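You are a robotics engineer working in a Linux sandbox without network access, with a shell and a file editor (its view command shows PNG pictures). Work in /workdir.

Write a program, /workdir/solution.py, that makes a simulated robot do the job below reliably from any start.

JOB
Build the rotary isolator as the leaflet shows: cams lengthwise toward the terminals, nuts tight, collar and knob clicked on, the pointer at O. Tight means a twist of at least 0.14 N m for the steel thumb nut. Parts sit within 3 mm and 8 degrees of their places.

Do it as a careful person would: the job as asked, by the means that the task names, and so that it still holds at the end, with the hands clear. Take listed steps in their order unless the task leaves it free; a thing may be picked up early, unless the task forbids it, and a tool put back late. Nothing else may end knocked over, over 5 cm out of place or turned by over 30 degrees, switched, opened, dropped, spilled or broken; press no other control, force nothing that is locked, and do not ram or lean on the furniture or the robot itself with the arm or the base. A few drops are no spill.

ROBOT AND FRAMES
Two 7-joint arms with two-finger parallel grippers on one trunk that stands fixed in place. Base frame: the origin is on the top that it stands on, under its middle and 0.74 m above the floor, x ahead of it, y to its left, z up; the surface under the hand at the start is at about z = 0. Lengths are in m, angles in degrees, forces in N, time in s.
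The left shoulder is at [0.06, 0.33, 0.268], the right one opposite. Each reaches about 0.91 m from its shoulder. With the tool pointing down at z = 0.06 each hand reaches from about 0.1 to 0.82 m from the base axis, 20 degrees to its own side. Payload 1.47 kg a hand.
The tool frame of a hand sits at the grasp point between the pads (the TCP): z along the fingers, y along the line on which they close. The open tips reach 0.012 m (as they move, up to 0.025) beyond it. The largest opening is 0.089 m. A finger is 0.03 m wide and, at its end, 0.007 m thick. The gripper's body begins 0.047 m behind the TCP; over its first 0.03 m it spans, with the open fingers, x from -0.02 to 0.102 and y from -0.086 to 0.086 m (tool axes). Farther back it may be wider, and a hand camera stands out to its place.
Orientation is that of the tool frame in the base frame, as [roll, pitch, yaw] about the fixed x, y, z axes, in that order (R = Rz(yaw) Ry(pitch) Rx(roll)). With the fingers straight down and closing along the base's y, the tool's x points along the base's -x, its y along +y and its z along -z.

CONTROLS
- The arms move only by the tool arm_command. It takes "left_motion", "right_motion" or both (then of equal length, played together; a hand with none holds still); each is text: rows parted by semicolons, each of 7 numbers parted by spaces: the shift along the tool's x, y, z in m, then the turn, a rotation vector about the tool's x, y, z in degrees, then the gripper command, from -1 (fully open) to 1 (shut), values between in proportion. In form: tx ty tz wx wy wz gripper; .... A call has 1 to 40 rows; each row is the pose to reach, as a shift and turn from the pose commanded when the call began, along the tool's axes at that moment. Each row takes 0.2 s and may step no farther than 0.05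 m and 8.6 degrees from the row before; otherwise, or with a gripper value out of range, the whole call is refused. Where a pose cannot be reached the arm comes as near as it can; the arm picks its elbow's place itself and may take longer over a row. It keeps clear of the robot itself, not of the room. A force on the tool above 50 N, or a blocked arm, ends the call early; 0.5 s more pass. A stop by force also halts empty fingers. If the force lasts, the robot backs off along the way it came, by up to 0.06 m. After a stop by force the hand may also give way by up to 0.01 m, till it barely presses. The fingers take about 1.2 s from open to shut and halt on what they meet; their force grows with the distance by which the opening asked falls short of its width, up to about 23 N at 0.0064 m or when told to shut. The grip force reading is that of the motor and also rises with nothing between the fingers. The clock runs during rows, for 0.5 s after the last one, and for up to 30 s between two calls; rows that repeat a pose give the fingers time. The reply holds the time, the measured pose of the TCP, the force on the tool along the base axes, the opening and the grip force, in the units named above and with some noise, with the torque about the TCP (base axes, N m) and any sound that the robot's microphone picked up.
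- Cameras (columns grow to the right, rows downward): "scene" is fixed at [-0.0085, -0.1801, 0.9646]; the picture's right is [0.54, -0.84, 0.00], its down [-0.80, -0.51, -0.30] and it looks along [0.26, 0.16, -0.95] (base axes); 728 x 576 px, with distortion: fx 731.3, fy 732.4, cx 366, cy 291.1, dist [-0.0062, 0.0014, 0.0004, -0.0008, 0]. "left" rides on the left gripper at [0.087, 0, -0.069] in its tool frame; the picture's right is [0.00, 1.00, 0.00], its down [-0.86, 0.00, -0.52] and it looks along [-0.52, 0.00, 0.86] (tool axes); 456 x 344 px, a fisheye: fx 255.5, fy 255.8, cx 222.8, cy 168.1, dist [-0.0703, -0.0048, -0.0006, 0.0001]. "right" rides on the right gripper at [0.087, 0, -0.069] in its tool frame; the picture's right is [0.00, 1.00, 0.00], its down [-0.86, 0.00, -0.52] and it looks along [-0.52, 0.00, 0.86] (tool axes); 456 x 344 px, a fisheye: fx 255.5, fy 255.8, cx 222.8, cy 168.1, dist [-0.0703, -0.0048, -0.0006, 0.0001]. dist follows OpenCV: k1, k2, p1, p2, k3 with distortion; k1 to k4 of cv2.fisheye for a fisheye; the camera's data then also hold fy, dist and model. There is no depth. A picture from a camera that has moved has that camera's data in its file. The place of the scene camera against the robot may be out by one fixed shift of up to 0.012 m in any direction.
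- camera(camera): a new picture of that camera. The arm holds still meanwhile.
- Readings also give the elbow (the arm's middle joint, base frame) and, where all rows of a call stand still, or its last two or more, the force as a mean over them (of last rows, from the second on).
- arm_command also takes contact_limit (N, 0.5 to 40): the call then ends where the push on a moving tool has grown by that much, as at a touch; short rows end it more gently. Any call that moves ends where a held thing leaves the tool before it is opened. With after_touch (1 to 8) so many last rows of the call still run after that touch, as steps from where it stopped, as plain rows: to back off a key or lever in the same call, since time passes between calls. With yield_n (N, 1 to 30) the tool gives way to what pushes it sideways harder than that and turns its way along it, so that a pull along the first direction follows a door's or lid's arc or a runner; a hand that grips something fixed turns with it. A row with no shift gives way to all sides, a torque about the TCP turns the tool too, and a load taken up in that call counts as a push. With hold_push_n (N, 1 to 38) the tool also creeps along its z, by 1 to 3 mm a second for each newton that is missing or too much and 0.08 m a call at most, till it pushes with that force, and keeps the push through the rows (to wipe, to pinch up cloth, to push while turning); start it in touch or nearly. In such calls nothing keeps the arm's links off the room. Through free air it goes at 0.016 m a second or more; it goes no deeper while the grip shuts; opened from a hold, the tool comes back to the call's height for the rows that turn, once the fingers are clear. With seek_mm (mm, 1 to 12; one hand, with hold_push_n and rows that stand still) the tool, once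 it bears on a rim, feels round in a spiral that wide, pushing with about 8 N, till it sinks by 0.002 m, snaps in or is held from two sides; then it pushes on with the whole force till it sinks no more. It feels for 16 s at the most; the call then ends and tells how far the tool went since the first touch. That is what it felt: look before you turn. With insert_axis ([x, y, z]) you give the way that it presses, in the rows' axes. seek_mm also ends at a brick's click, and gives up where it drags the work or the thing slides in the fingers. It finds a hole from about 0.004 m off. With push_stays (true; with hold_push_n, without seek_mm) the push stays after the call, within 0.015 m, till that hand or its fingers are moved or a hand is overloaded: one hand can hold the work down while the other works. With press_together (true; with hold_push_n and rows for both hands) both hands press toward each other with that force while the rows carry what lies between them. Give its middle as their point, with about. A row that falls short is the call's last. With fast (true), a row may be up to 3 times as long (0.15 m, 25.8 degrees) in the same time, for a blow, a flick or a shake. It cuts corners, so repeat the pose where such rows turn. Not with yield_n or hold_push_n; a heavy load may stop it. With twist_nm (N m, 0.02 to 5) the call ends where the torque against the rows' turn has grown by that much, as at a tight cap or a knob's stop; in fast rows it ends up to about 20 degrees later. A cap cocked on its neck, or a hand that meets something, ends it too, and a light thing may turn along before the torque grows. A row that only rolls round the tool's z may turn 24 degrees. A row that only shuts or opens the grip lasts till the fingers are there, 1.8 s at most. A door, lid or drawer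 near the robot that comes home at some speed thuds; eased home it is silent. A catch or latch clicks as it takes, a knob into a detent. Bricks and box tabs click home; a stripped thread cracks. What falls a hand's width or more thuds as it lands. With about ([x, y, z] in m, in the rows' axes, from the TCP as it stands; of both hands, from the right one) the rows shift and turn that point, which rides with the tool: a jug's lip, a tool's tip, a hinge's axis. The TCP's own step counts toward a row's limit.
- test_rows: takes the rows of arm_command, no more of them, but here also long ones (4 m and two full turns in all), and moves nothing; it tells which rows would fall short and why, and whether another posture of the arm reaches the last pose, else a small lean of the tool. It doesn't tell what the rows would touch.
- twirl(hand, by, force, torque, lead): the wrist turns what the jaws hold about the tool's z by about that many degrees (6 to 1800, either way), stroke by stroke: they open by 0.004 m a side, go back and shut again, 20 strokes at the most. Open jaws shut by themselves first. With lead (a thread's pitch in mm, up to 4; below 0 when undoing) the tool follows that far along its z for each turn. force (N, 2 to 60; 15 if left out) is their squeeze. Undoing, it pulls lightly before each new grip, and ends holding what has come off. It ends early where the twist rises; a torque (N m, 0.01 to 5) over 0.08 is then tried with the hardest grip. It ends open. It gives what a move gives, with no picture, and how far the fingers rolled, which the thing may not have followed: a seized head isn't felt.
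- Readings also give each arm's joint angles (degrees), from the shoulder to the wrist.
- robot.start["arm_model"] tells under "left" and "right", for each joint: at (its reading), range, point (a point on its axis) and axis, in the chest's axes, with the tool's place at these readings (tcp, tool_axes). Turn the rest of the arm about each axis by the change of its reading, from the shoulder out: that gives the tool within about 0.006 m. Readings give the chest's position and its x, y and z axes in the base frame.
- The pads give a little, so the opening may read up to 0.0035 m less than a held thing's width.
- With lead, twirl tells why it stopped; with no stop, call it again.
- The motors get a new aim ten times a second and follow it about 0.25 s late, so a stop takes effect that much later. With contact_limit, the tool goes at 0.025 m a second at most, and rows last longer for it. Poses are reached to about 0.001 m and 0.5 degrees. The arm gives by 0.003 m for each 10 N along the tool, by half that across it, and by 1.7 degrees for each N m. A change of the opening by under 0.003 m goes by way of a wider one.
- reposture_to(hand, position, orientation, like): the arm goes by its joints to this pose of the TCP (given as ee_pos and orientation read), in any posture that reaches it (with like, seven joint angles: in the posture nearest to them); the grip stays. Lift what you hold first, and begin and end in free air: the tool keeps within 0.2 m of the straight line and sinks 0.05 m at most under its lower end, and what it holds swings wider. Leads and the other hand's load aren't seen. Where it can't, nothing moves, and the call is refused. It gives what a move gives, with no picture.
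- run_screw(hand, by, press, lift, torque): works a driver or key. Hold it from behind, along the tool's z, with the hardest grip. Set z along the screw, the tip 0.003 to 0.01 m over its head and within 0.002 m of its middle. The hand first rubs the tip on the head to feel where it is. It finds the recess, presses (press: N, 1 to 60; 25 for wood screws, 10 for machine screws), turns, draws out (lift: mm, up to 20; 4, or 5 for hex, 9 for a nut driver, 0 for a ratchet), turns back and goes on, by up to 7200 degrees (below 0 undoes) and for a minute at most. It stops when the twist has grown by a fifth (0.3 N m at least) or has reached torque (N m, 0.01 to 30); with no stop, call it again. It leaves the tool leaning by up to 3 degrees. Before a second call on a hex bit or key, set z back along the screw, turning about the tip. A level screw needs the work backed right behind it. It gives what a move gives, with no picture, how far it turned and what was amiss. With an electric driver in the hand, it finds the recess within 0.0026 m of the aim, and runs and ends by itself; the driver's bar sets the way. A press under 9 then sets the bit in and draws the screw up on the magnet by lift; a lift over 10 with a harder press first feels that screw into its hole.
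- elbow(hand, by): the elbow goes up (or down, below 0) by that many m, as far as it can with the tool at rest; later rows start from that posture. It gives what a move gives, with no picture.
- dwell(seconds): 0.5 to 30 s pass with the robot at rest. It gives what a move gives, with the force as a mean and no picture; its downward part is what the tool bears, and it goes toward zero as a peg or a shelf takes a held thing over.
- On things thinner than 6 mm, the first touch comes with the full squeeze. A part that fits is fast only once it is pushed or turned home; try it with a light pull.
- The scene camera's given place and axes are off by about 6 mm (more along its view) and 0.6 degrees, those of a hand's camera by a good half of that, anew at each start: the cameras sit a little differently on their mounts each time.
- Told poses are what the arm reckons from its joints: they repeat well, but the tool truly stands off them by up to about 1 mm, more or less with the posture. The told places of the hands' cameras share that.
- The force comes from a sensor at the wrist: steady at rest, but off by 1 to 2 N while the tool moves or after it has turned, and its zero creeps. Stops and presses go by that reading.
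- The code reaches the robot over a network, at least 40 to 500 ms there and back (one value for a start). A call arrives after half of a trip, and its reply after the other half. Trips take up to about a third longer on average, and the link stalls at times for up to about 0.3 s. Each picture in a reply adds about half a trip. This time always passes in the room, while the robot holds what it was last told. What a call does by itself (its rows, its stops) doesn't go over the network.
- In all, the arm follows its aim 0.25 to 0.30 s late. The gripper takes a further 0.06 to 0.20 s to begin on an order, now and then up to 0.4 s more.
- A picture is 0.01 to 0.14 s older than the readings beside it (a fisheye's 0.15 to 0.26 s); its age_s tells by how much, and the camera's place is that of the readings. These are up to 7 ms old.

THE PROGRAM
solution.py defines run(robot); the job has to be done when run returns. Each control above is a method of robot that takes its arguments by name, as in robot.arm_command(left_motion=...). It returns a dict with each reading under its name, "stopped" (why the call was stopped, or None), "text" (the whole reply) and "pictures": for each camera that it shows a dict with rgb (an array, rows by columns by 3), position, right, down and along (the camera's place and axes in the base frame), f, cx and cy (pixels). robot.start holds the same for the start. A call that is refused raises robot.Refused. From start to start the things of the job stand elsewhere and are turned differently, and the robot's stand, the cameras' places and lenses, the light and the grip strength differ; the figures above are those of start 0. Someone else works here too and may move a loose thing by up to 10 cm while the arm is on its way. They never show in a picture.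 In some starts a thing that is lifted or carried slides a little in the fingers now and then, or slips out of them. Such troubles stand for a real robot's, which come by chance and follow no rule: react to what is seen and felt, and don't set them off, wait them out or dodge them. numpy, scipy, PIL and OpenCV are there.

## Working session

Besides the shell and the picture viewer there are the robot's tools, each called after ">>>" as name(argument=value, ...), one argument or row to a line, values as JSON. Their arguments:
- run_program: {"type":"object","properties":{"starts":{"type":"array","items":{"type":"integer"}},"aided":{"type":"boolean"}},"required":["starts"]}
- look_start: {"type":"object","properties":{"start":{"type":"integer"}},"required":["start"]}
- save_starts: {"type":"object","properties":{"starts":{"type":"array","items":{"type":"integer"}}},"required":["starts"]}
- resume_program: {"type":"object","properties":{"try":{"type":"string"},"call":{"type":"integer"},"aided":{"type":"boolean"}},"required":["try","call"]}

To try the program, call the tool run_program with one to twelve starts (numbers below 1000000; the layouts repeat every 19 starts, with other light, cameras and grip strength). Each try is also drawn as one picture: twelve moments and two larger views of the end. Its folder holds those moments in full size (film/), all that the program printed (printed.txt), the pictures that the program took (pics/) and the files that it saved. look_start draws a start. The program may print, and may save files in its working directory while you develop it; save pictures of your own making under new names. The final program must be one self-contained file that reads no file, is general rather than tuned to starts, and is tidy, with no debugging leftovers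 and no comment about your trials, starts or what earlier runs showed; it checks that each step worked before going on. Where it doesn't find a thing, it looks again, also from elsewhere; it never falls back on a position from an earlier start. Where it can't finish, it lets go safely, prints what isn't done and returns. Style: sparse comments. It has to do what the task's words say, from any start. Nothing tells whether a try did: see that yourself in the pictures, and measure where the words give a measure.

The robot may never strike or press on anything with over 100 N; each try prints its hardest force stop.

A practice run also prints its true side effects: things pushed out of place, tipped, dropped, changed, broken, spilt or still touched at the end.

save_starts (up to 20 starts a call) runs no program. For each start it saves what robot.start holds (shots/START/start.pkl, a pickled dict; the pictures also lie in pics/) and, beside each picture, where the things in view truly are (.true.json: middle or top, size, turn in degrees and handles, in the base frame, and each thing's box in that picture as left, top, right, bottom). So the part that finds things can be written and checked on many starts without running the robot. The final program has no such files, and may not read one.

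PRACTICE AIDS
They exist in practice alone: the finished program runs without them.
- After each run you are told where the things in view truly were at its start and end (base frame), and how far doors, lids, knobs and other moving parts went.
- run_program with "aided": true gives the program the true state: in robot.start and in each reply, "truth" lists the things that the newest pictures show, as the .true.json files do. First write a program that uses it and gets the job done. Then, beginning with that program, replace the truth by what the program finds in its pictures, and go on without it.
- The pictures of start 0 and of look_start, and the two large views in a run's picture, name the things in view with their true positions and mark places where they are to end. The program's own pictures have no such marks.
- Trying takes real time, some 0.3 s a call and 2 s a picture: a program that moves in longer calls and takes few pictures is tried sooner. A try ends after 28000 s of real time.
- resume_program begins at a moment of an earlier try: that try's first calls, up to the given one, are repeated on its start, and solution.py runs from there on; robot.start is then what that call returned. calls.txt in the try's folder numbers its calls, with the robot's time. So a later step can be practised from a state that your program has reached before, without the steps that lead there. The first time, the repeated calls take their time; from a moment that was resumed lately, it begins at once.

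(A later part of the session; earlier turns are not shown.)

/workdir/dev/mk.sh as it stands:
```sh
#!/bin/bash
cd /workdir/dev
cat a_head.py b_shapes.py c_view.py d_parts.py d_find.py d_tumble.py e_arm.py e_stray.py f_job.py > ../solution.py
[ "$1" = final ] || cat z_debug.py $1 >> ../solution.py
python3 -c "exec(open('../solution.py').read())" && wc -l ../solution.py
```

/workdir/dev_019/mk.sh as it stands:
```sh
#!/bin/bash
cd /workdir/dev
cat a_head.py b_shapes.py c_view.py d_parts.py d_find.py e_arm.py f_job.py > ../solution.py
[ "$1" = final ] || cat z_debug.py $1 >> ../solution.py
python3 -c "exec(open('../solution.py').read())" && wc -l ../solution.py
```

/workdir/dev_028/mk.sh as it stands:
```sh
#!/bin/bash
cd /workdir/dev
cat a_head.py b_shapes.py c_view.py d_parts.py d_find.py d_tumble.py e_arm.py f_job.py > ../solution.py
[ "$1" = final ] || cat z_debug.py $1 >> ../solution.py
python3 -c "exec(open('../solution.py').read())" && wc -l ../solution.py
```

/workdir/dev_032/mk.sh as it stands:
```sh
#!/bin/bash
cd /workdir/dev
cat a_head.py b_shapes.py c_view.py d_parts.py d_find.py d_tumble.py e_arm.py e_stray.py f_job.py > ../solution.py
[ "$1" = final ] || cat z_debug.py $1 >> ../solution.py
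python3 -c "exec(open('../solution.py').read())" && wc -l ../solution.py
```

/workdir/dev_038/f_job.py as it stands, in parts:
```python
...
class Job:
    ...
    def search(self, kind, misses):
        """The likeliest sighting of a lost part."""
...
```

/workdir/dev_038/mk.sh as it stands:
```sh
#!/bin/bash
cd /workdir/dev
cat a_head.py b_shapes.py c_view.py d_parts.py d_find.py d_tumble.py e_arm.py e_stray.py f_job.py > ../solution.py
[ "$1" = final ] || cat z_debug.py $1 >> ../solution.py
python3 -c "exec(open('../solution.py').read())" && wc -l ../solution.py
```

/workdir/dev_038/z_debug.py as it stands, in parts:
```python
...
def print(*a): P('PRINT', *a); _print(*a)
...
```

View /tmp/a.png

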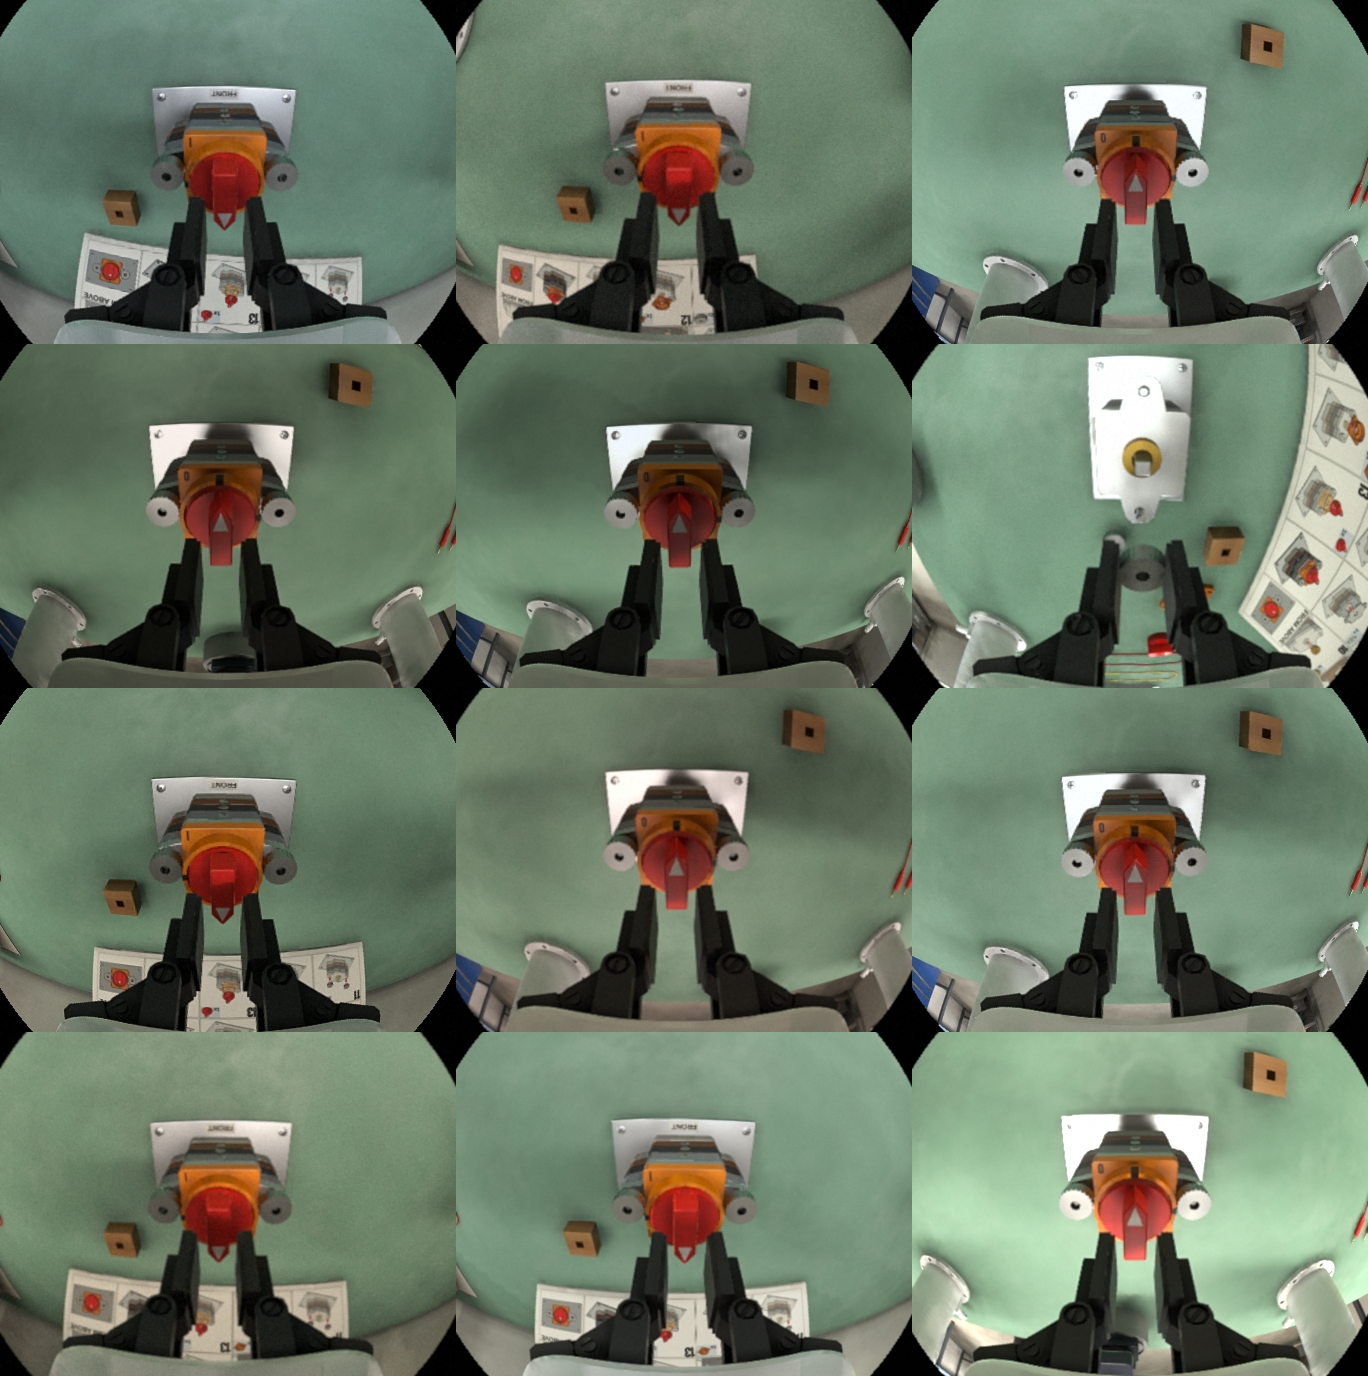

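```bash
cd /workdir; cat runs/038_start78/printed.txt; ls runs/038_start78/pics/*.png | wc -l; python3 -c "
from PIL import Image, ImageDraw
import glob
fs=[f for f in sorted(glob.glob('runs/038_start78/pics/*.png')) if 190<int(f.split('/')[-1][:3])<340]
print(len(fs))
n=8
W=Image.new('RGB',(228*n,172*((len(fs)+n-1)//n)))
for i,f in enumerate(fs):
    im=Image.open(f).resize((228,172)); ImageDraw.Draw(im).text((2,2),f.split('/')[-1][:5],fill=(255,255,0))
    W.paste(im,((i%n)*228,(i//n)*172))
W.save('/tmp/a.png')
"; cp solution.py /workdir/final_038.py; cd dev; ./mk.sh
```

```text
Trying again: the spindle slipped out of the fingers.
Trying again: the black wafer slipped out of the fingers.
Trying again: the bush slipped out of the fingers.
The isolator is built.
113
33
1934 ../solution.py
```

View /tmp/a.png

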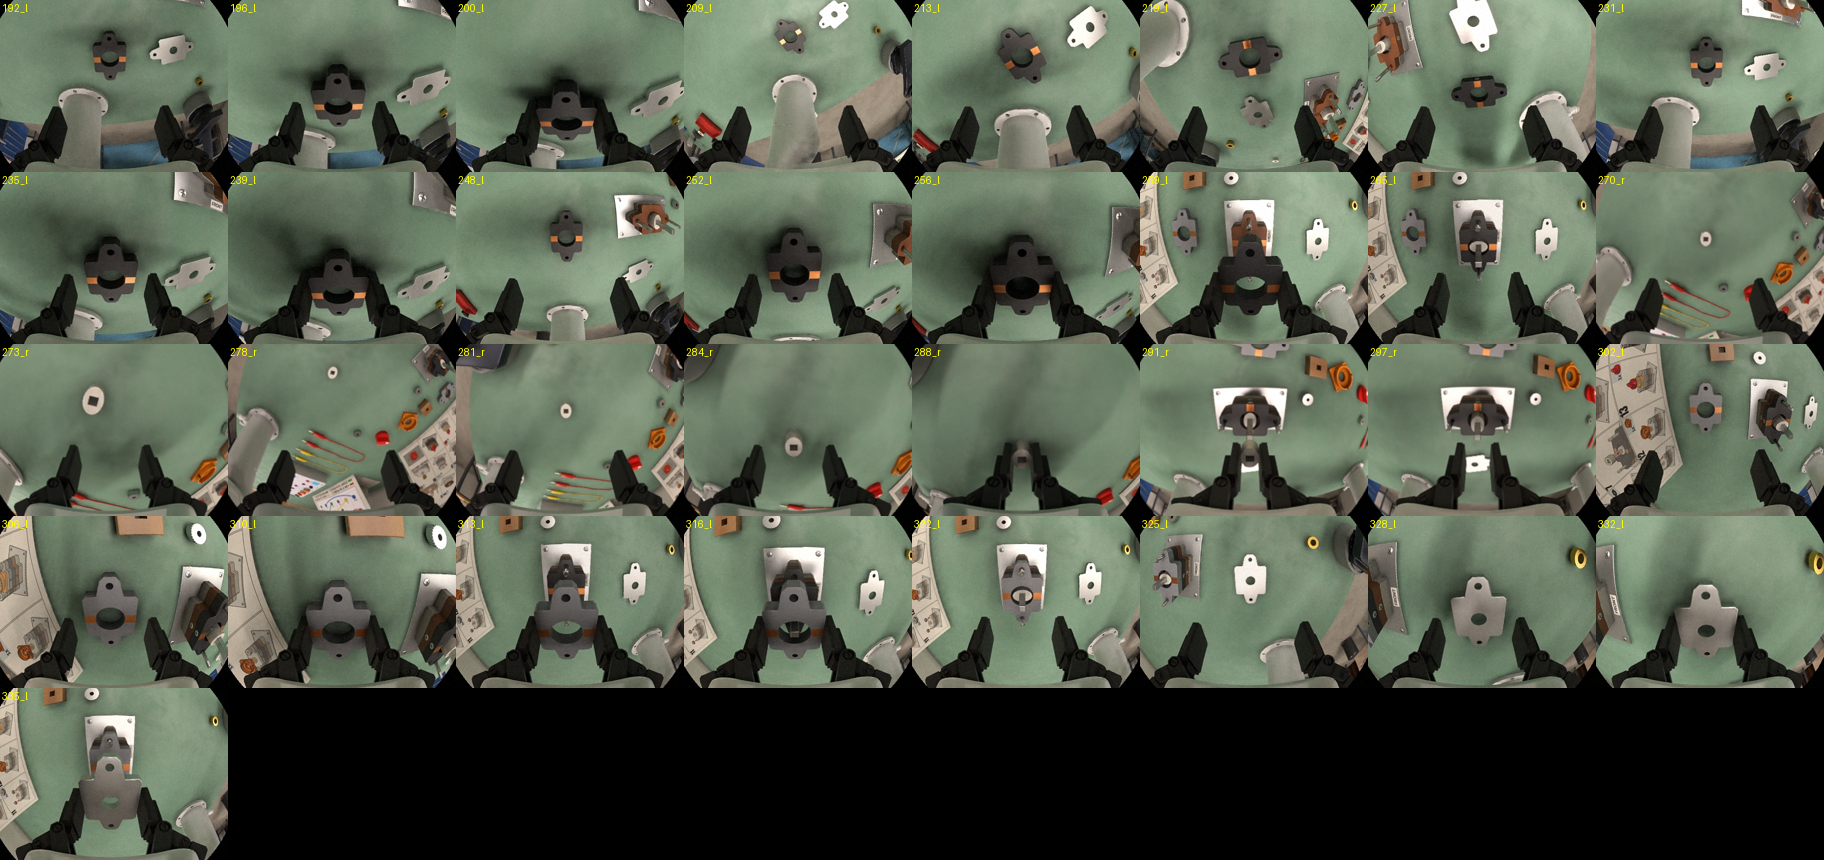

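>>> run_program(
  starts=[76],
  aided=true,
)

```text
start 76: the program ran to its end; ended at 602 s after 334 calls; force stops 0; side effects: none; picture: runs/039_start76/film.png
truly, at the start (base frame, m): square spindle middle [0.415, -0.095, 0.046], turned -90.0 degrees; brown contact wafer middle [0.369, 0.249, 0.007], turned -178.0 degrees; white cam middle [0.191, -0.058, 0.007], turned -138.0 degrees; black contact wafer middle [0.297, 0.155, 0.007], turned 25.0 degrees; white cam middle [0.29, -0.19, 0.007], turned 110.0 degrees; grey contact wafer middle [0.421, 0.067, 0.007], turned -77.0 degrees; white cam middle [0.293, -0.262, 0.007], turned 85.0 degrees; top plate middle [0.089, 0.215, 0.004], turned 91.0 degrees; brass bush middle [0.202, 0.083, 0.008], turned -123.0 degrees; steel thumb nut middle [0.301, -0.089, 0.007], turned -51.0 degrees; steel thumb nut middle [0.242, -0.085, 0.007], turned 40.0 degrees; orange collar middle [0.389, -0.184, 0.011], turned -107.0 degrees; red pointer knob middle [0.365, -0.298, 0.016], turned -79.0 degrees; red lead middle [0.342, -0.38, 0.003]; red plug middle [0.223, -0.356, 0.006], turned -90.0 degrees; red plug middle [0.223, -0.404, 0.006], turned -90.0 degrees
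truly, at the end (base frame, m): square spindle middle [0.325, 0.02, 0.05], turned -90.0 degrees; brown contact wafer middle [0.325, 0.02, 0.027], turned 90.0 degrees; black contact wafer middle [0.325, 0.02, 0.041], turned -90.0 degrees; grey contact wafer middle [0.325, 0.02, 0.055], turned -90.0 degrees; top plate middle [0.325, 0.02, 0.066], turned 90.0 degrees; brass bush middle [0.325, 0.02, 0.071], turned -138.0 degrees; steel thumb nut middle [0.301, -0.089, 0.007], turned -51.0 degrees; steel thumb nut middle [0.325, -0.018, 0.081], turned 38.0 degrees; orange collar middle [0.389, -0.184, 0.011], turned -107.0 degrees; red pointer knob middle [0.365, -0.298, 0.016], turned -79.0 degrees; red plug middle [0.223, -0.404, 0.006], turned -90.0 degrees; yellow plug middle [0.223, -0.454, 0.006], turned -90.0 degrees; red plug middle [0.223, -0.356, 0.006], turned -90.0 degrees; red lead middle [0.342, -0.38, 0.003]; yellow plug middle [0.223, -0.502, 0.006], turned -90.0 degrees; yellow lead middle [0.342, -0.478, 0.003]
truly, parts that move: detent hub turns from 0 (shut) to 90 (open) degrees: 0 at the start, 0 to 0 on the way, 0 at the end
Stopped: a nut did not come tight. Not done: nut, nut, collar, knob.
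```

```bash
cd /workdir; sed -n '/step 7/,$p' runs/039_start76/out.txt | cut -c1-260
```

```text
[200 380] ======== step 7 top plate
[201 380] plan top plate left (-10, 0, 0, 54) lean 18 [ 89.2 197.6  27.6] [270.4  18. ] room 21 FETCH
[210 397] fit memorise d [-0.2  0.6  0.1] [-0.4  0.2  0.3] score 0.87 expected [ 88.4 214.9   0. ] [90.4  0.   0. ]truth [ 89. 215.] z[0.0, 0.008] yaw 90.0 tilt 0
[210 397] take top plate [ 88.4 214.9   0. ] [-269.6    0.     0. ] gap 0.054 offset [-7.6 -0.1 31.1] truth [ 89. 215.] z[0.0, 0.008] yaw 90.0 tilt 0
[212 399] SET ON MAT [276.7 177.   28.1] [ 7.2 18.1] wrist 42
[214 408] arm_c {'contact_limit': 3.0} at [276.9 176.6  27.4] part z -3.7 F [0.3, 0.0, 0.1] gap 0.054 J7 21.6 Tz 0.0 | stopped in row 14 (left hand): TOUCH; line | 
[214 408] release top plate [260.1 174.5   0.2] [-172.9   -0.    -0.1] F [0.3 0.  0.1]
[217 411] plan top plate left (0, 0, 0, 54) lean 0 [260.1 174.5  24.1] [7.1 0. ] room 43 
[226 426] fit memorise d [-0.1 -0.1 -0.1] [-0.1 -0.1  0.3] score 0.86 expected [259.9 174.5   0. ] [-173.3    0.     0. ]truth [260. 175.] z[0.0, 0.008] yaw -173.0 tilt 0
[226 426] take top plate [259.9 174.5   0. ] [-173.3    0.     0. ] gap 0.054 offset [-0.2  0.  23.5] truth [260. 175.] z[0.0, 0.008] yaw -173.0 tilt 0
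[229 433] fit watch d [-0.1  0.2 -0.1] [0.1 0.2 0. ] score 0.78 expected [324.6  20.1 121.6] [89.5  0.   0.3]truth [325.  20.] z[0.122, 0.13] yaw 90.0 tilt 0
[229 433] watch True slide 0.0 z 121.8 truth [325.  20.] z[0.122, 0.13] yaw 90.0 tilt 0
[231 438] release top plate [325.2  19.8  62.5] [89.6  0.1  0.1] F [ 0.1  0.1 -0.7]
[234 441] fit is_seated d [ 0.   0.2 -1.5] [-0.4  0.   0. ] score 0.71 expected [325.2  19.8  62. ] [449.9   0.    0. ]truth [325.  20.] z[0.062, 0.07] yaw 90.0 tilt 0
[234 441] ======== step 8 bush
[235 441] plan bush left (0, 0, 0, 22) lean 0 [202.9  82.8  33.6] [285.   0.] room 27 
[244 455] fit memorise d [-0.2  0.4  0.4] [ 0.  -0.  -0.1] score 0.83 expected [202.4  82.8   0. ] [-0.3  0.   0. ]truth [202.  83.] z[0.0, 0.015] yaw -123.0 tilt 0
[244 455] take bush [202.4  82.8   0. ] [-360.3    0.     0. ] gap 0.0216 offset [ 0.2  0.1 33.6] truth [202.  83.] z[0.0, 0.015] yaw -123.0 tilt 0
[247 460] fit watch d [-0.   0.  -0.1] [ 0.  -0.3 -0.3] score 0.73 expected [325.3  19.4 112.1] [-15.   -0.4  -0.1]truth [325.  19.] z[0.112, 0.127] yaw -138.0 tilt 0
[247 460] watch True slide 0.0 z 111.8 truth [325.  19.] z[0.112, 0.127] yaw -138.0 tilt 0
[249 466] release bush [325.5  19.9  63. ] [-15.   -0.1   0.4] F [0.  0.1 0.3]
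[252 470] fit is_seated d [0.3 0.6 0.5] [0. 0. 0.] score 0.82 expected [325.2  19.8  62. ] [344.9   0.    0. ]truth [325.  20.] z[0.063, 0.078] yaw -138.0 tilt 0
[252 470] ======== step 9 nut
[255 476] plan nut right (0, 0, 0, 22) lean 0 [241.5 -84.7  30.1] [90.  0.] room 13 
[264 491] fit memorise d [ 0.2 -0.3  0.2] [ 0.   0.2 -0.5] score 0.81 expected [242.1 -85.6  -0. ] [-0.2  0.   0. ]truth [242. -85.] z[0.0, 0.014] yaw 40.0 tilt 0
[264 491] take nut [242.1 -85.6  -0. ] [-0.2  0.   0. ] gap 0.0216 offset [-0.   0.  30.3] truth [242. -85.] z[0.0, 0.014] yaw 40.0 tilt 0
[267 495] fit watch d [-0.  -0.  -0.1] [ 0.   0.9 -0.4] score 0.64 expected [325.5 -18.  114.9] [-0.1  0.2 -0.5]truth [325. -17.] z[0.115, 0.129] yaw 40.0 tilt 0
[267 495] watch True slide 0.0 z 114.9 truth [325. -17.] z[0.115, 0.129] yaw 40.0 tilt 0
[271 502] arm_c {'contact_limit': 4.0} at [325.4 -18.4 106.1] part z 75.8 F [0.1, -0.4, 0.2] gap 0.0216 J7 -41.2 Tz -0.01 | stopped in row 5 (right hand): TOUCH; line | 
[272 504] arm_c {'twist_nm': 0.12} at [325.1 -18.2 105.9]  F [-0.4, 0.4, 0.4] gap 0.0216 J7 31.2 Tz 0.07 | stopped in row 5 (right hand): the torque grew by the amount asked; the commanded pose is now the measured one | 
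[276 511] arm_c {'twist_nm': 0.12} at [325.1 -18.  104.3]  F [-0.3, 0.3, 0.4] gap 0.0216 J7 -83.4 Tz 0.11 | stopped in row 3 (right hand): the torque grew by the amount asked; the commanded pose is now the measured one | 
[280 517] arm_c {'twist_nm': 0.12} at [325.2 -17.9 104. ]  F [-0.1, 0.2, 0.4] gap 0.0221 J7 -71.2 Tz 0.16 | stopped in row 4 (right hand): the torque grew by the amount asked; the commanded pose is now the measured one | 
[284 523] arm_c {'twist_nm': 0.12} at [325.4 -17.9 103.4]  F [-0.3, 0.1, -0.1] gap 0.0221 J7 -65.9 Tz 0.15 | stopped in row 4 (right hand): the torque grew by the amount asked; the commanded pose is now the measured one | 
[288 529] arm_c {'twist_nm': 0.12} at [325.5 -18.  104. ]  F [-0.1, 0.1, 1.0] gap 0.0216 J7 -68.3 Tz 0.13 | stopped in row 4 (right hand): the torque grew by the amount asked; the commanded pose is now the measured one | 
[292 536] arm_c {'twist_nm': 0.12} at [325.5 -18.1 103.7]  F [-0.4, -0.6, -0.2] gap 0.0221 J7 -76.6 Tz 0.1 | stopped in row 4 (right hand): the torque grew by the amount asked; the commanded pose is now the measured one | 
[296 542] arm_c {'twist_nm': 0.12} at [325.4 -17.9 103.6]  F [0.0, -0.5, -0.1] gap 0.0221 J7 -74.9 Tz 0.14 | stopped in row 3 (right hand): the torque grew by the amount asked; the commanded pose is now the measured one | 
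[300 548] arm_c {'twist_nm': 0.12} at [325.5 -18.  103.2]  F [-0.2, 0.2, 0.0] gap 0.0221 J7 -78.2 Tz 0.1 | stopped in row 3 (right hand): the torque grew by the amount asked; the commanded pose is now the measured one | 
[304 554] arm_c {'twist_nm': 0.12} at [325.5 -18.  102.9]  F [-0.6, 0.5, 0.2] gap 0.0221 J7 -66.7 Tz 0.14 | stopped in row 4 (right hand): the torque grew by the amount asked; the commanded pose is now the measured one | 
[308 560] arm_c {'twist_nm': 0.12} at [325.3 -17.9 103.5]  F [-0.8, 0.0, 0.5] gap 0.0221 J7 -90.8 Tz 0.08 | stopped in row 3 (right hand): the torque grew by the amount asked; the commanded pose is now the measured one | 
[312 566] arm_c {'twist_nm': 0.12} at [325.5 -17.9 103.1]  F [0.1, -0.2, 0.2] gap 0.0216 J7 -77.0 Tz 0.1 | stopped in row 3 (right hand): the torque grew by the amount asked; the commanded pose is now the measured one | 
[316 572] arm_c {'twist_nm': 0.12} at [325.5 -17.9 102.7]  F [-0.2, 0.1, 0.4] gap 0.0216 J7 -60.4 Tz 0.16 | stopped in row 4 (right hand): the torque grew by the amount asked; the commanded pose is now the measured one | 
[320 578] arm_c {'twist_nm': 0.12} at [325.4 -18.1 102.1]  F [0.0, -0.2, -0.2] gap 0.0221 J7 -69.0 Tz 0.17 | stopped in row 4 (right hand): the torque grew by the amount asked; the commanded pose is now the measured one | 
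[324 585] arm_c {'twist_nm': 0.12} at [325.4 -18.  102.8]  F [-0.1, 0.2, -0.1] gap 0.0221 J7 -75.6 Tz 0.12 | stopped in row 3 (right hand): the torque grew by the amount asked; the commanded pose is now the measured one | 
[328 591] arm_c {'twist_nm': 0.12} at [325.5 -18.1 102.4]  F [0.0, -0.1, 0.8] gap 0.0221 J7 -72.4 Tz 0.15 | stopped in row 4 (right hand): the torque grew by the amount asked; the commanded pose is now the measured one | 
[332 597] PRINT Stopped: a nut did not come tight. Not done: nut, nut, collar, knob.
[334 602] end; real 1120 s, 71 pictures
```

```bash
cd /workdir; python3 - <<'E'
import glob,re
n=0
for f in sorted(glob.glob('runs/0[23]*/out.txt')):
    seq=[];cur=None
    for l in open(f):
        if '======== step' in l:
            if cur: seq.append(cur)
            cur=[] if 'nut' in l else None
        elif cur is not None and "'twist_nm': 0.12" in l:
            z=float(re.search(r'at \[\s*\S+\s+\S+\s+(\S+?)\s*\]',l).group(1)); tz=float(re.search(r'Tz (\S+)',l).group(1))
            cur.append('%s%.0f'%('S' if 'grew' in l else '.',z) + ('(%.2f)'%tz if 'grew' in l else ''))
    if cur: seq.append(cur)
    for c in seq:
        n+=1
        if any(x[0]=='S' for x in c[:-1]): print(f.split('/')[1],' '.join(c))
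print(n)
E
grep -h "is_seated" -B1 runs/03[3-6]*/out.txt | grep -A1 "release bush" | grep -o "z\[0.06[0-9]*, 0.07[0-9]*\]" | sort | uniq -c; grep -h "'contact_limit': 4.0" runs/03[3-6]*/out.txt | cut -c1-150 | head -40
```

```text
030_start35 .106 .104 .102 .102 .102 .101 .100 .100 .99 .99 S98(-0.10) S99(-0.09)
036_start59 .106 .104 .102 .102 .101 .101 .100 .99 .99 .98 S98(-0.10) S99(-0.09)
036_start59 .106 .104 .103 .102 .102 .101 .100 .100 .99 .98 S98(-0.10) S99(-0.04) S99(-0.04) S99(-0.02)
036_start69 .106 .104 .103 .102 S102(0.08) .101 S100(0.07) .99 .99 .98 S98(-0.10)
036_start69 .106 S104(0.07) .103 .102 .101 .101 S100(0.07) .100 S99(0.10) S99(-0.04)
039_start76 S106(0.07) S104(0.11) S104(0.16) S103(0.15) S104(0.13) S104(0.10) S104(0.14) S103(0.10) S103(0.14) S104(0.08) S103(0.10) S103(0.16) S102(0.17) S103(0.12) S102(0.15)
69
     19 z[0.063, 0.078]
[481 1022] arm_c {'contact_limit': 4.0} at [324.7  81.8 106.5] part z 76.3 F [-1.3, 2.3, 0.2] gap 0.0216 J7 0.4 Tz 0.01 | stopped in row 5 (right hand
[564 1208] arm_c {'contact_limit': 4.0} at [324.5 157.6 106.4] part z 76.3 F [0.0, -0.4, 0.6] gap 0.0216 J7 -6.0 Tz -0.02 | stopped in row 1 (right ha
[386 732] arm_c {'contact_limit': 4.0} at [324.8 -18.6 105.9] part z 75.8 F [-0.1, -0.2, 0.4] gap 0.0216 J7 -60.6 Tz -0.01 | stopped in row 5 (right h
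[513 903] arm_c {'contact_limit': 4.0} at [325.2 -17.9 106.3] part z 76.4 F [0.3, -0.2, 0.4] gap 0.0221 J7 -40.8 Tz 0.0 | stopped in row 5 (right hand
[594 1064] arm_c {'contact_limit': 4.0} at [325.4  58.5 107.2] part z 76.6 F [0.7, 0.1, 0.5] gap 0.0221 J7 -54.3 Tz 0.01 | stopped in row 1 (left hand
[286 521] arm_c {'contact_limit': 4.0} at [324.6  82.  106.3] part z 76.1 F [0.4, -0.3, 0.3] gap 0.0219 J7 -11.8 Tz -0.01 | stopped in row 5 (right ha
[383 758] arm_c {'contact_limit': 4.0} at [325.  158.6 106.2] part z 76.1 F [-0.1, -0.2, 0.4] gap 0.0216 J7 -70.7 Tz -0.01 | stopped in row 5 (left ha
[287 438] arm_c {'contact_limit': 4.0} at [324.8  82.  106.4] part z 76.1 F [0.0, -0.3, 0.6] gap 0.0216 J7 -47.6 Tz 0.0 | stopped in row 5 (left hand)
[361 588] arm_c {'contact_limit': 4.0} at [324.5 158.8 107.8] part z 78.0 F [-0.2, -0.5, 0.4] gap 0.0216 J7 -6.6 Tz 0.0 | stopped in row 5 (right hand
[364 591] arm_c {'contact_limit': 4.0} at [324.1 158.7 107.5] part z 77.7 F [-0.4, -0.3, 0.3] gap 0.0216 J7 -6.6 Tz 0.01 | stopped in row 7 (right han
[366 594] arm_c {'contact_limit': 4.0} at [324.1 160.5 109.1] part z 79.3 F [-0.1, -0.2, 0.5] gap 0.0216 J7 -6.6 Tz 0.0 | stopped in row 4 (right hand
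[368 597] arm_c {'contact_limit': 4.0} at [324.2 157.7 105.6] part z 75.8 F [0.3, -0.5, 0.4] gap 0.0216 J7 -6.7 Tz 0.0 | stopped in row 8 (right hand)
[550 1076] arm_c {'contact_limit': 4.0} at [ 325.  -117.8  105.6] part z 76.1 F [-0.1, -0.2, 0.2] gap 0.0218 J7 -48.4 Tz -0.02 | stopped in row 5 (rig
[622 1218] arm_c {'contact_limit': 4.0} at [325.4 -42.  107.7] part z 77.8 F [-2.0, -1.4, -0.4] gap 0.0221 J7 -42.2 Tz 0.0 | stopped in row 5 (right h
[625 1221] arm_c {'contact_limit': 4.0} at [325.2 -42.1 107.2] part z 77.3 F [0.4, 0.0, -0.6] gap 0.0221 J7 -42.2 Tz 0.0 | stopped in row 6 (right han
[627 1224] arm_c {'contact_limit': 4.0} at [325.7 -40.2 108.7] part z 78.8 F [-0.3, -0.5, 0.3] gap 0.0221 J7 -42.0 Tz 0.0 | stopped in row 5 (right ha
[629 1227] arm_c {'contact_limit': 4.0} at [325.3 -42.1 106. ] part z 76.1 F [0.1, 0.0, -0.9] gap 0.0221 J7 -42.4 Tz 0.0 | stopped in row 8 (right han
[327 606] arm_c {'contact_limit': 4.0} at [274.9 -67.9 106. ] part z 76.2 F [0.3, -0.2, 0.4] gap 0.022 J7 -47.4 Tz -0.01 | stopped in row 5 (right han
[398 768] arm_c {'contact_limit': 4.0} at [275.    7.6 106.2] part z 76.2 F [0.4, -0.2, 0.1] gap 0.0216 J7 11.1 Tz -0.01 | stopped in row 5 (right han
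[263 382] arm_c {'contact_limit': 4.0} at [325.   31.3 106.7] part z 76.0 F [0.2, -0.1, 0.3] gap 0.0217 J7 -24.8 Tz -0.02 | stopped in row 5 (right ha
[338 517] arm_c {'contact_limit': 4.0} at [325.3 107.9 105.9] part z 75.9 F [0.2, -0.1, 0.0] gap 0.022 J7 -13.2 Tz -0.01 | stopped in row 5 (right han
[256 487] arm_c {'contact_limit': 4.0} at [325.4 -68.1 106.3] part z 76.3 F [-0.9, -0.2, 0.5] gap 0.0216 J7 -51.7 Tz -0.01 | stopped in row 5 (right h
[327 656] arm_c {'contact_limit': 4.0} at [325.2   8.  105.6] part z 75.7 F [-0.1, -0.2, 0.4] gap 0.0221 J7 -35.7 Tz 0.02 | stopped in row 5 (right ha
[321 526] arm_c {'contact_limit': 4.0} at [275.2  32.2 110.4] part z 75.8 F [-0.1, 0.0, 0.4] gap 0.0221 J7 4.9 Tz 0.01 | stopped in row 5 (right hand)
[399 692] arm_c {'contact_limit': 4.0} at [274.8 108.4 106.7] part z 76.3 F [0.4, 0.5, -0.3] gap 0.0221 J7 -5.3 Tz -0.01 | stopped in row 5 (right han
[279 441] arm_c {'contact_limit': 4.0} at [326.1 -67.5 108.5] part z 78.4 F [-0.6, -0.1, 0.1] gap 0.0216 J7 -56.6 Tz 0.0 | stopped in row 5 (right han
[282 445] arm_c {'contact_limit': 4.0} at [325.7 -67.6 108.2] part z 78.1 F [-2.4, -0.1, -0.4] gap 0.0216 J7 -56.6 Tz 0.0 | stopped in row 6 (right ha
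[284 447] arm_c {'contact_limit': 4.0} at [326.2 -66.8 108.5] part z 78.4 F [-0.4, -0.2, 0.4] gap 0.0216 J7 -56.4 Tz -0.01 | stopped in row 5 (right h
[286 450] arm_c {'contact_limit': 4.0} at [326.1 -68.1 108.8] part z 78.7 F [-0.3, 0.2, 0.3] gap 0.0216 J7 -56.7 Tz 0.0 | stopped in row 5 (right hand
[288 453] arm_c {'contact_limit': 4.0} at [325.2 -67.7 107. ] part z 76.9 F [0.3, 0.0, 0.4] gap 0.0216 J7 -56.4 Tz 0.01 | stopped in row 6 (right hand
[379 617] arm_c {'contact_limit': 4.0} at [325.1   8.8 106. ] part z 76.0 F [0.6, 0.3, 0.1] gap 0.0219 J7 -4.2 Tz 0.0 | stopped in row 5 (right hand):
[297 495] arm_c {'contact_limit': 4.0} at [325.2  82.5 106. ] part z 76.1 F [-0.4, 0.4, 0.7] gap 0.022 J7 -12.5 Tz 0.02 | stopped in row 5 (right hand
[372 638] arm_c {'contact_limit': 4.0} at [325.5 157.7 105.8] part z 75.8 F [-0.5, 0.1, 0.5] gap 0.022 J7 -7.4 Tz 0.0 | stopped in row 5 (right hand):
[275 426] arm_c {'contact_limit': 4.0} at [325.1 -17.3 106.3] part z 76.2 F [-0.2, -0.1, 0.5] gap 0.022 J7 -41.9 Tz 0.01 | stopped in row 5 (right han
[351 579] arm_c {'contact_limit': 4.0} at [324.9  58.9 106.1] part z 76.2 F [0.3, 0.1, 0.4] gap 0.0217 J7 -29.9 Tz 0.02 | stopped in row 5 (right hand
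[310 502] arm_c {'contact_limit': 4.0} at [274.5  32.6 106.9] part z 76.1 F [0.0, 0.6, 0.0] gap 0.0218 J7 -39.6 Tz -0.02 | stopped in row 5 (right han
[386 654] arm_c {'contact_limit': 4.0} at [274.5 108.2 109.2] part z 75.9 F [0.2, 0.0, -0.1] gap 0.0218 J7 -49.9 Tz 0.0 | stopped in row 5 (right hand
```

```bash
cd /workdir; python3 - <<'E'
import glob,re
for f in sorted(glob.glob('runs/0[23]*/out.txt')):
    seq=[];cur=None
    for l in open(f):
        if '======== step' in l:
            if cur: seq.append(cur)
            cur=[] if 'nut' in l else None
        elif cur is not None and "'twist_nm': 0.12" in l:
            tz=float(re.search(r'Tz (\S+)',l).group(1)); j=float(re.search(r'J7 (\S+)',l).group(1))
            cur.append('%s%3.0f'%('S' if 'grew' in l else ' ',100*tz))
    if cur: seq.append(cur)
    for c in seq: print(f.split('/')[1],' '.join(c))
E
sed -n '/step 9/,/step 10/p' runs/036_start69/out.txt | cut -c1-200
```

```text
027_start12    2    2    1    3    2    2    2    1   -2 S -4
027_start12    2    1    2   -1    2    3    3   -1    1 S-11
027_start16    2   -2    2   -2   -1    1    2    2   -2 S -8
027_start16    2    2   -2    1    2    3   -2   -2   -2   -1 S -2
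027_start18    1   10    9    9    7    9   10    9   10   10 S -1
027_start18    1    8   10    9    6    7   11    6    7    7 S -7
027_start3    2    8    8    7    8    4    8    7    8 S -5
027_start3    1   -3   -3   -6   -7   -5   -6   -5   -6   -3 S -9
030_start25    0    1    3    2    2    3    4    1    1   -4 S -9
030_start25    1   -2    1   -1   -1    0   -2   -3    2   -3 S -6
030_start26   -1    0   -3    1    0   -2    2    2    1    2 S -8
030_start26    1    2   -2   -2    0   -4   -3    2    2    1 S -9
030_start27    2    2    0    1    2   -2   -1    2    1   -1 S-12
030_start27   -1   -1   -3    0    2   -3   -3   -2    2 S -5
030_start28    1    1    1    2    1    1    2   -3   -2    1 S-12
030_start28   -2    0   -4   -1    0   -4   -1   -4    0 S-12
030_start29    0    1    1    0    2    1    0   -1   -2    7 S -9
030_start29    0    0    0   -3   -3   -1   -4   -4   -4   -1 S -7
030_start31   -1    1    0    2    1    1   -1    1    2 S -8
030_start31    2    0   -2   -1   -1   -2   -1    3    2 S -9
030_start32    2    2   -2    2    1   -2    0    2    1    2 S-11
030_start32    3    2    1    2    1    1    1   -2    0   -2 S-13
030_start33    1    1    3    3    1    3   -1    0    0   -1 S -5
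030_start33    3    4    3    4    3    3    4    4    4 S -2
030_start34    2    2   -5    1    0   -2   -3    2   -1    2 S-11
030_start34    2    3    3    2    2    2   -2    3    2    3 S -7
030_start35    1    0    1    3    4    3    3    3    2 S -5
030_start35    1    2    2    2    3   -1    1    2    3    3 S-10 S -9
030_start36    0    0    0   -1   -1   -3   -1    1   -2 S -7
030_start36    2   -4   -1   -1   -1   -2   -1   -1   -6 S-11
032_start47   -3  -13  -14  -13  -13  -14  -16  -15  -16  -13    2 S-15
032_start47   -3  -14  -14  -12  -14  -16  -17  -17  -16  -12 S-26
032_start48    0   -5   -4   -5   -6   -7   -4   -8   -7 S-18
032_start48   -1   -7   -6   -6   -5   -5   -8   -5   -6 S-12
032_start49    1    0   -2   -1    0    0   -3   -4   -2    0 S -9
032_start49    1   -2   -2   -1   -3   -1    0    0   -2   -2 S -5
032_start50    2    7    6    4    3    7    2    6    7 S  6
032_start50    1    0    2    2    2    2    1   -1    1    1 S-12
035_start55    1    1    1    0   -1    1    2    2   -1 S-12
035_start55    1   -2   -1    1   -1    0   -2    1    1 S -7
035_start56    0   -1   -4   -3    0   -3   -4   -3   -4    2 S -4
035_start56   -3    0   -5   -5   -1   -4   -1   -4   -3   -4 S-13
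035_start57    3    0    2    1    2    0    0    1   -1    0 S -3
035_start57    2   -1    3    1   -2    2    2   -2   -1   -2 S -8
035_start58   -2    1    0    0   -1   -2   -3    0   -1 S -6
035_start58    1    0   -2    0    0   -3   -2   -2    1   -1 S -5
036_start59    1   -2    0    0    0    2    1   -3    1   -1 S-10 S -9
036_start59    1    2    3    2    1    2    2    0    2    1 S-10 S -4 S -4 S -2
036_start60    2    1   -1   -3    1    2    1    1    1 S -9
036_start60    2   -2    2    2    2    1    1    1    2    2 S -6
036_start62    1    3   -1    3    2   -1    2    2    3 S -7
036_start62    0    3    0    3    2    2    2    2    1 S -5
036_start63    0   -4   -4   -2   -1   -1   -1   -6   -1 S-12
036_start63   -2   -7   -8   -8   -4   -7   -5   -7   -8   -9 S-10
036_start64    2    4    4    1    3    2    3    0    3   10 S -8
036_start64    3    2    4    4    0    2    1    2    5    1 S -6
036_start65    0   -1    1    1    0    0   -1    0   -1 S -2
036_start65   -3    0   -3    0    0    1    0   -3    0 S-12
036_start66    0    4    4    6    5    8    1    2    7    2 S -1
036_start66    1    4    7    4    4    4    2    3    7    2 S-10
036_start67    1    2    2    2    1    2    3    2    1    4 S -6
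036_start67    0    2    2    2    3   -2   -2   -1   -2   -2 S-13
036_start68    1   -1    2    1    1    1    3    1    2    2 S -9
036_start68   -2    1    2    1   -2   -2   -1   -2    2   -2 S -8
036_start69    3    9    8    9 S  8    9 S  7    9    9    6 S-10
036_start69    3 S  7    9    9    9   10 S  7    9 S 10 S -4
036_start70    2    1    3    2    3    0    1   -4   -3    1 S -7
036_start70    1    0    1    2    0    1    1    3    0   -3 S-14
039_start76 S  7 S 11 S 16 S 15 S 13 S 10 S 14 S 10 S 14 S  8 S 10 S 16 S 17 S 12 S 15
[260 408] ======== step 9 nut
[261 408] plan nut right (0, 0, 0, 22) lean 0 [ 293.3 -209.4   30.1] [30.  0.] room 47 
[270 418] fit memorise d [-0.2 -0.1  0.4] [ 0.  -0.   0.2] score 0.85 expected [ 294.  -209.8    0. ] [0.2 0.  0. ]truth [ 294. -210.] z[0.0, 0.014] yaw -5.0 tilt 0
[270 418] take nut [ 294.  -209.8   -0. ] [0.2 0.  0. ] gap 0.022 offset [-0.4  0.  30.1] truth [ 294. -210.] z[0.0, 0.014] yaw -5.0 tilt 0
[273 422] fit watch d [-0.  -0.  -0.1] [ 0.   0.4 -1. ] score 0.68 expected [325.4 -17.1 114.9] [60.5  0.1  0.3]truth [325. -17.] z[0.115, 0.129] yaw 55.0 tilt 0
[273 422] watch True slide 0.0 z 114.7 truth [325. -17.] z[0.115, 0.129] yaw 55.0 tilt 0
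[275 426] arm_c {'contact_limit': 4.0} at [325.1 -17.3 106.3] part z 76.2 F [-0.2, -0.1, 0.5] gap 0.022 J7 -41.9 Tz 0.01 | stopped in row 5 (right hand): TOUCH; line | 
[276 428] arm_c {'twist_nm': 0.12} at [325.1 -17.7 105.8]  F [0.0, 0.0, 0.3] gap 0.022 J7 119.9 Tz 0.03 | - | 
[280 438] arm_c {'twist_nm': 0.12} at [325.  -17.3 103.7]  F [-1.8, 1.5, 0.1] gap 0.0217 J7 120.1 Tz 0.09 | - | 
[284 448] arm_c {'twist_nm': 0.12} at [325.  -17.1 103.4]  F [-2.3, 0.2, 3.1] gap 0.0217 J7 120.3 Tz 0.08 | - | 
[288 458] arm_c {'twist_nm': 0.12} at [325.  -16.9 101.9]  F [-2.0, 1.4, 0.1] gap 0.022 J7 120.1 Tz 0.09 | - | 
[292 467] arm_c {'twist_nm': 0.12} at [324.7 -17.7 101.7]  F [-0.2, 0.0, 0.4] gap 0.022 J7 34.0 Tz 0.08 | stopped in row 9 (right hand): the torque grew by the amount asked; the commanded pose is now 
[296 476] arm_c {'twist_nm': 0.12} at [325.  -17.4 100.6]  F [-2.8, 0.4, 0.4] gap 0.0217 J7 120.0 Tz 0.09 | - | 
[300 484] arm_c {'twist_nm': 0.12} at [324.8 -17.9 100.3]  F [-0.2, -0.6, 0.0] gap 0.022 J7 16.7 Tz 0.07 | stopped in row 7 (right hand): the torque grew by the amount asked; the commanded pose is now
[304 493] arm_c {'twist_nm': 0.12} at [325.1 -17.5  99.4]  F [-2.6, 1.3, 0.5] gap 0.0217 J7 120.1 Tz 0.09 | - | 
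[308 504] arm_c {'twist_nm': 0.12} at [325.1 -17.5  99. ]  F [-1.5, 0.4, 0.6] gap 0.022 J7 120.5 Tz 0.09 | - | 
[312 515] arm_c {'twist_nm': 0.12} at [324.9 -17.3  97.9]  F [0.3, 0.1, 0.0] gap 0.0217 J7 120.0 Tz 0.06 | - | 
[316 522] arm_c {'twist_nm': 0.12} at [325.7 -18.4  98.1]  F [-0.3, -0.3, 0.1] gap 0.0217 J7 -84.1 Tz -0.1 | stopped in row 3 (right hand): the torque grew by the amount asked; the commanded pose is n
[320 528] arm_c {'twist_nm': 0.24} at [325.1 -17.   99. ]  F [0.2, 0.1, 0.2] gap 0.0217 J7 -29.7 Tz -0.08 | stopped in row 4 (right hand): the torque grew by the amount asked; the commanded pose is no
[324 534] arm_c {'twist_nm': 0.24} at [324.9 -18.   98.7]  F [-0.3, 0.2, 0.4] gap 0.0217 J7 -27.5 Tz -0.08 | stopped in row 4 (right hand): the torque grew by the amount asked; the commanded pose is n
[328 540] arm_c {'twist_nm': 0.24} at [324.8 -17.7  98.5]  F [-0.3, 0.2, -0.1] gap 0.0217 J7 -23.9 Tz -0.04 | stopped in row 5 (right hand): the torque grew by the amount asked; the commanded pose is 
[332 556] twirl {'by': 70.0, 'torque': 0.15} at [324.9 -18.5  98.1]  F [0.0, -0.3, -0.2] gap 0.0329 J7 -28.4 Tz 0.01 | TORQUE | fingers rolled: 1.0 / strokes: 2
[335 558] fit is_seated d [-0.5  0.2  0.6] [0. 0. 0.] score 0.87 expected [325.4 -17.7  70. ] [420.7   0.    0. ]truth [325. -18.] z[0.07, 0.084] yaw 33.0 tilt 0
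[335 558] ======== step 10 nut
```

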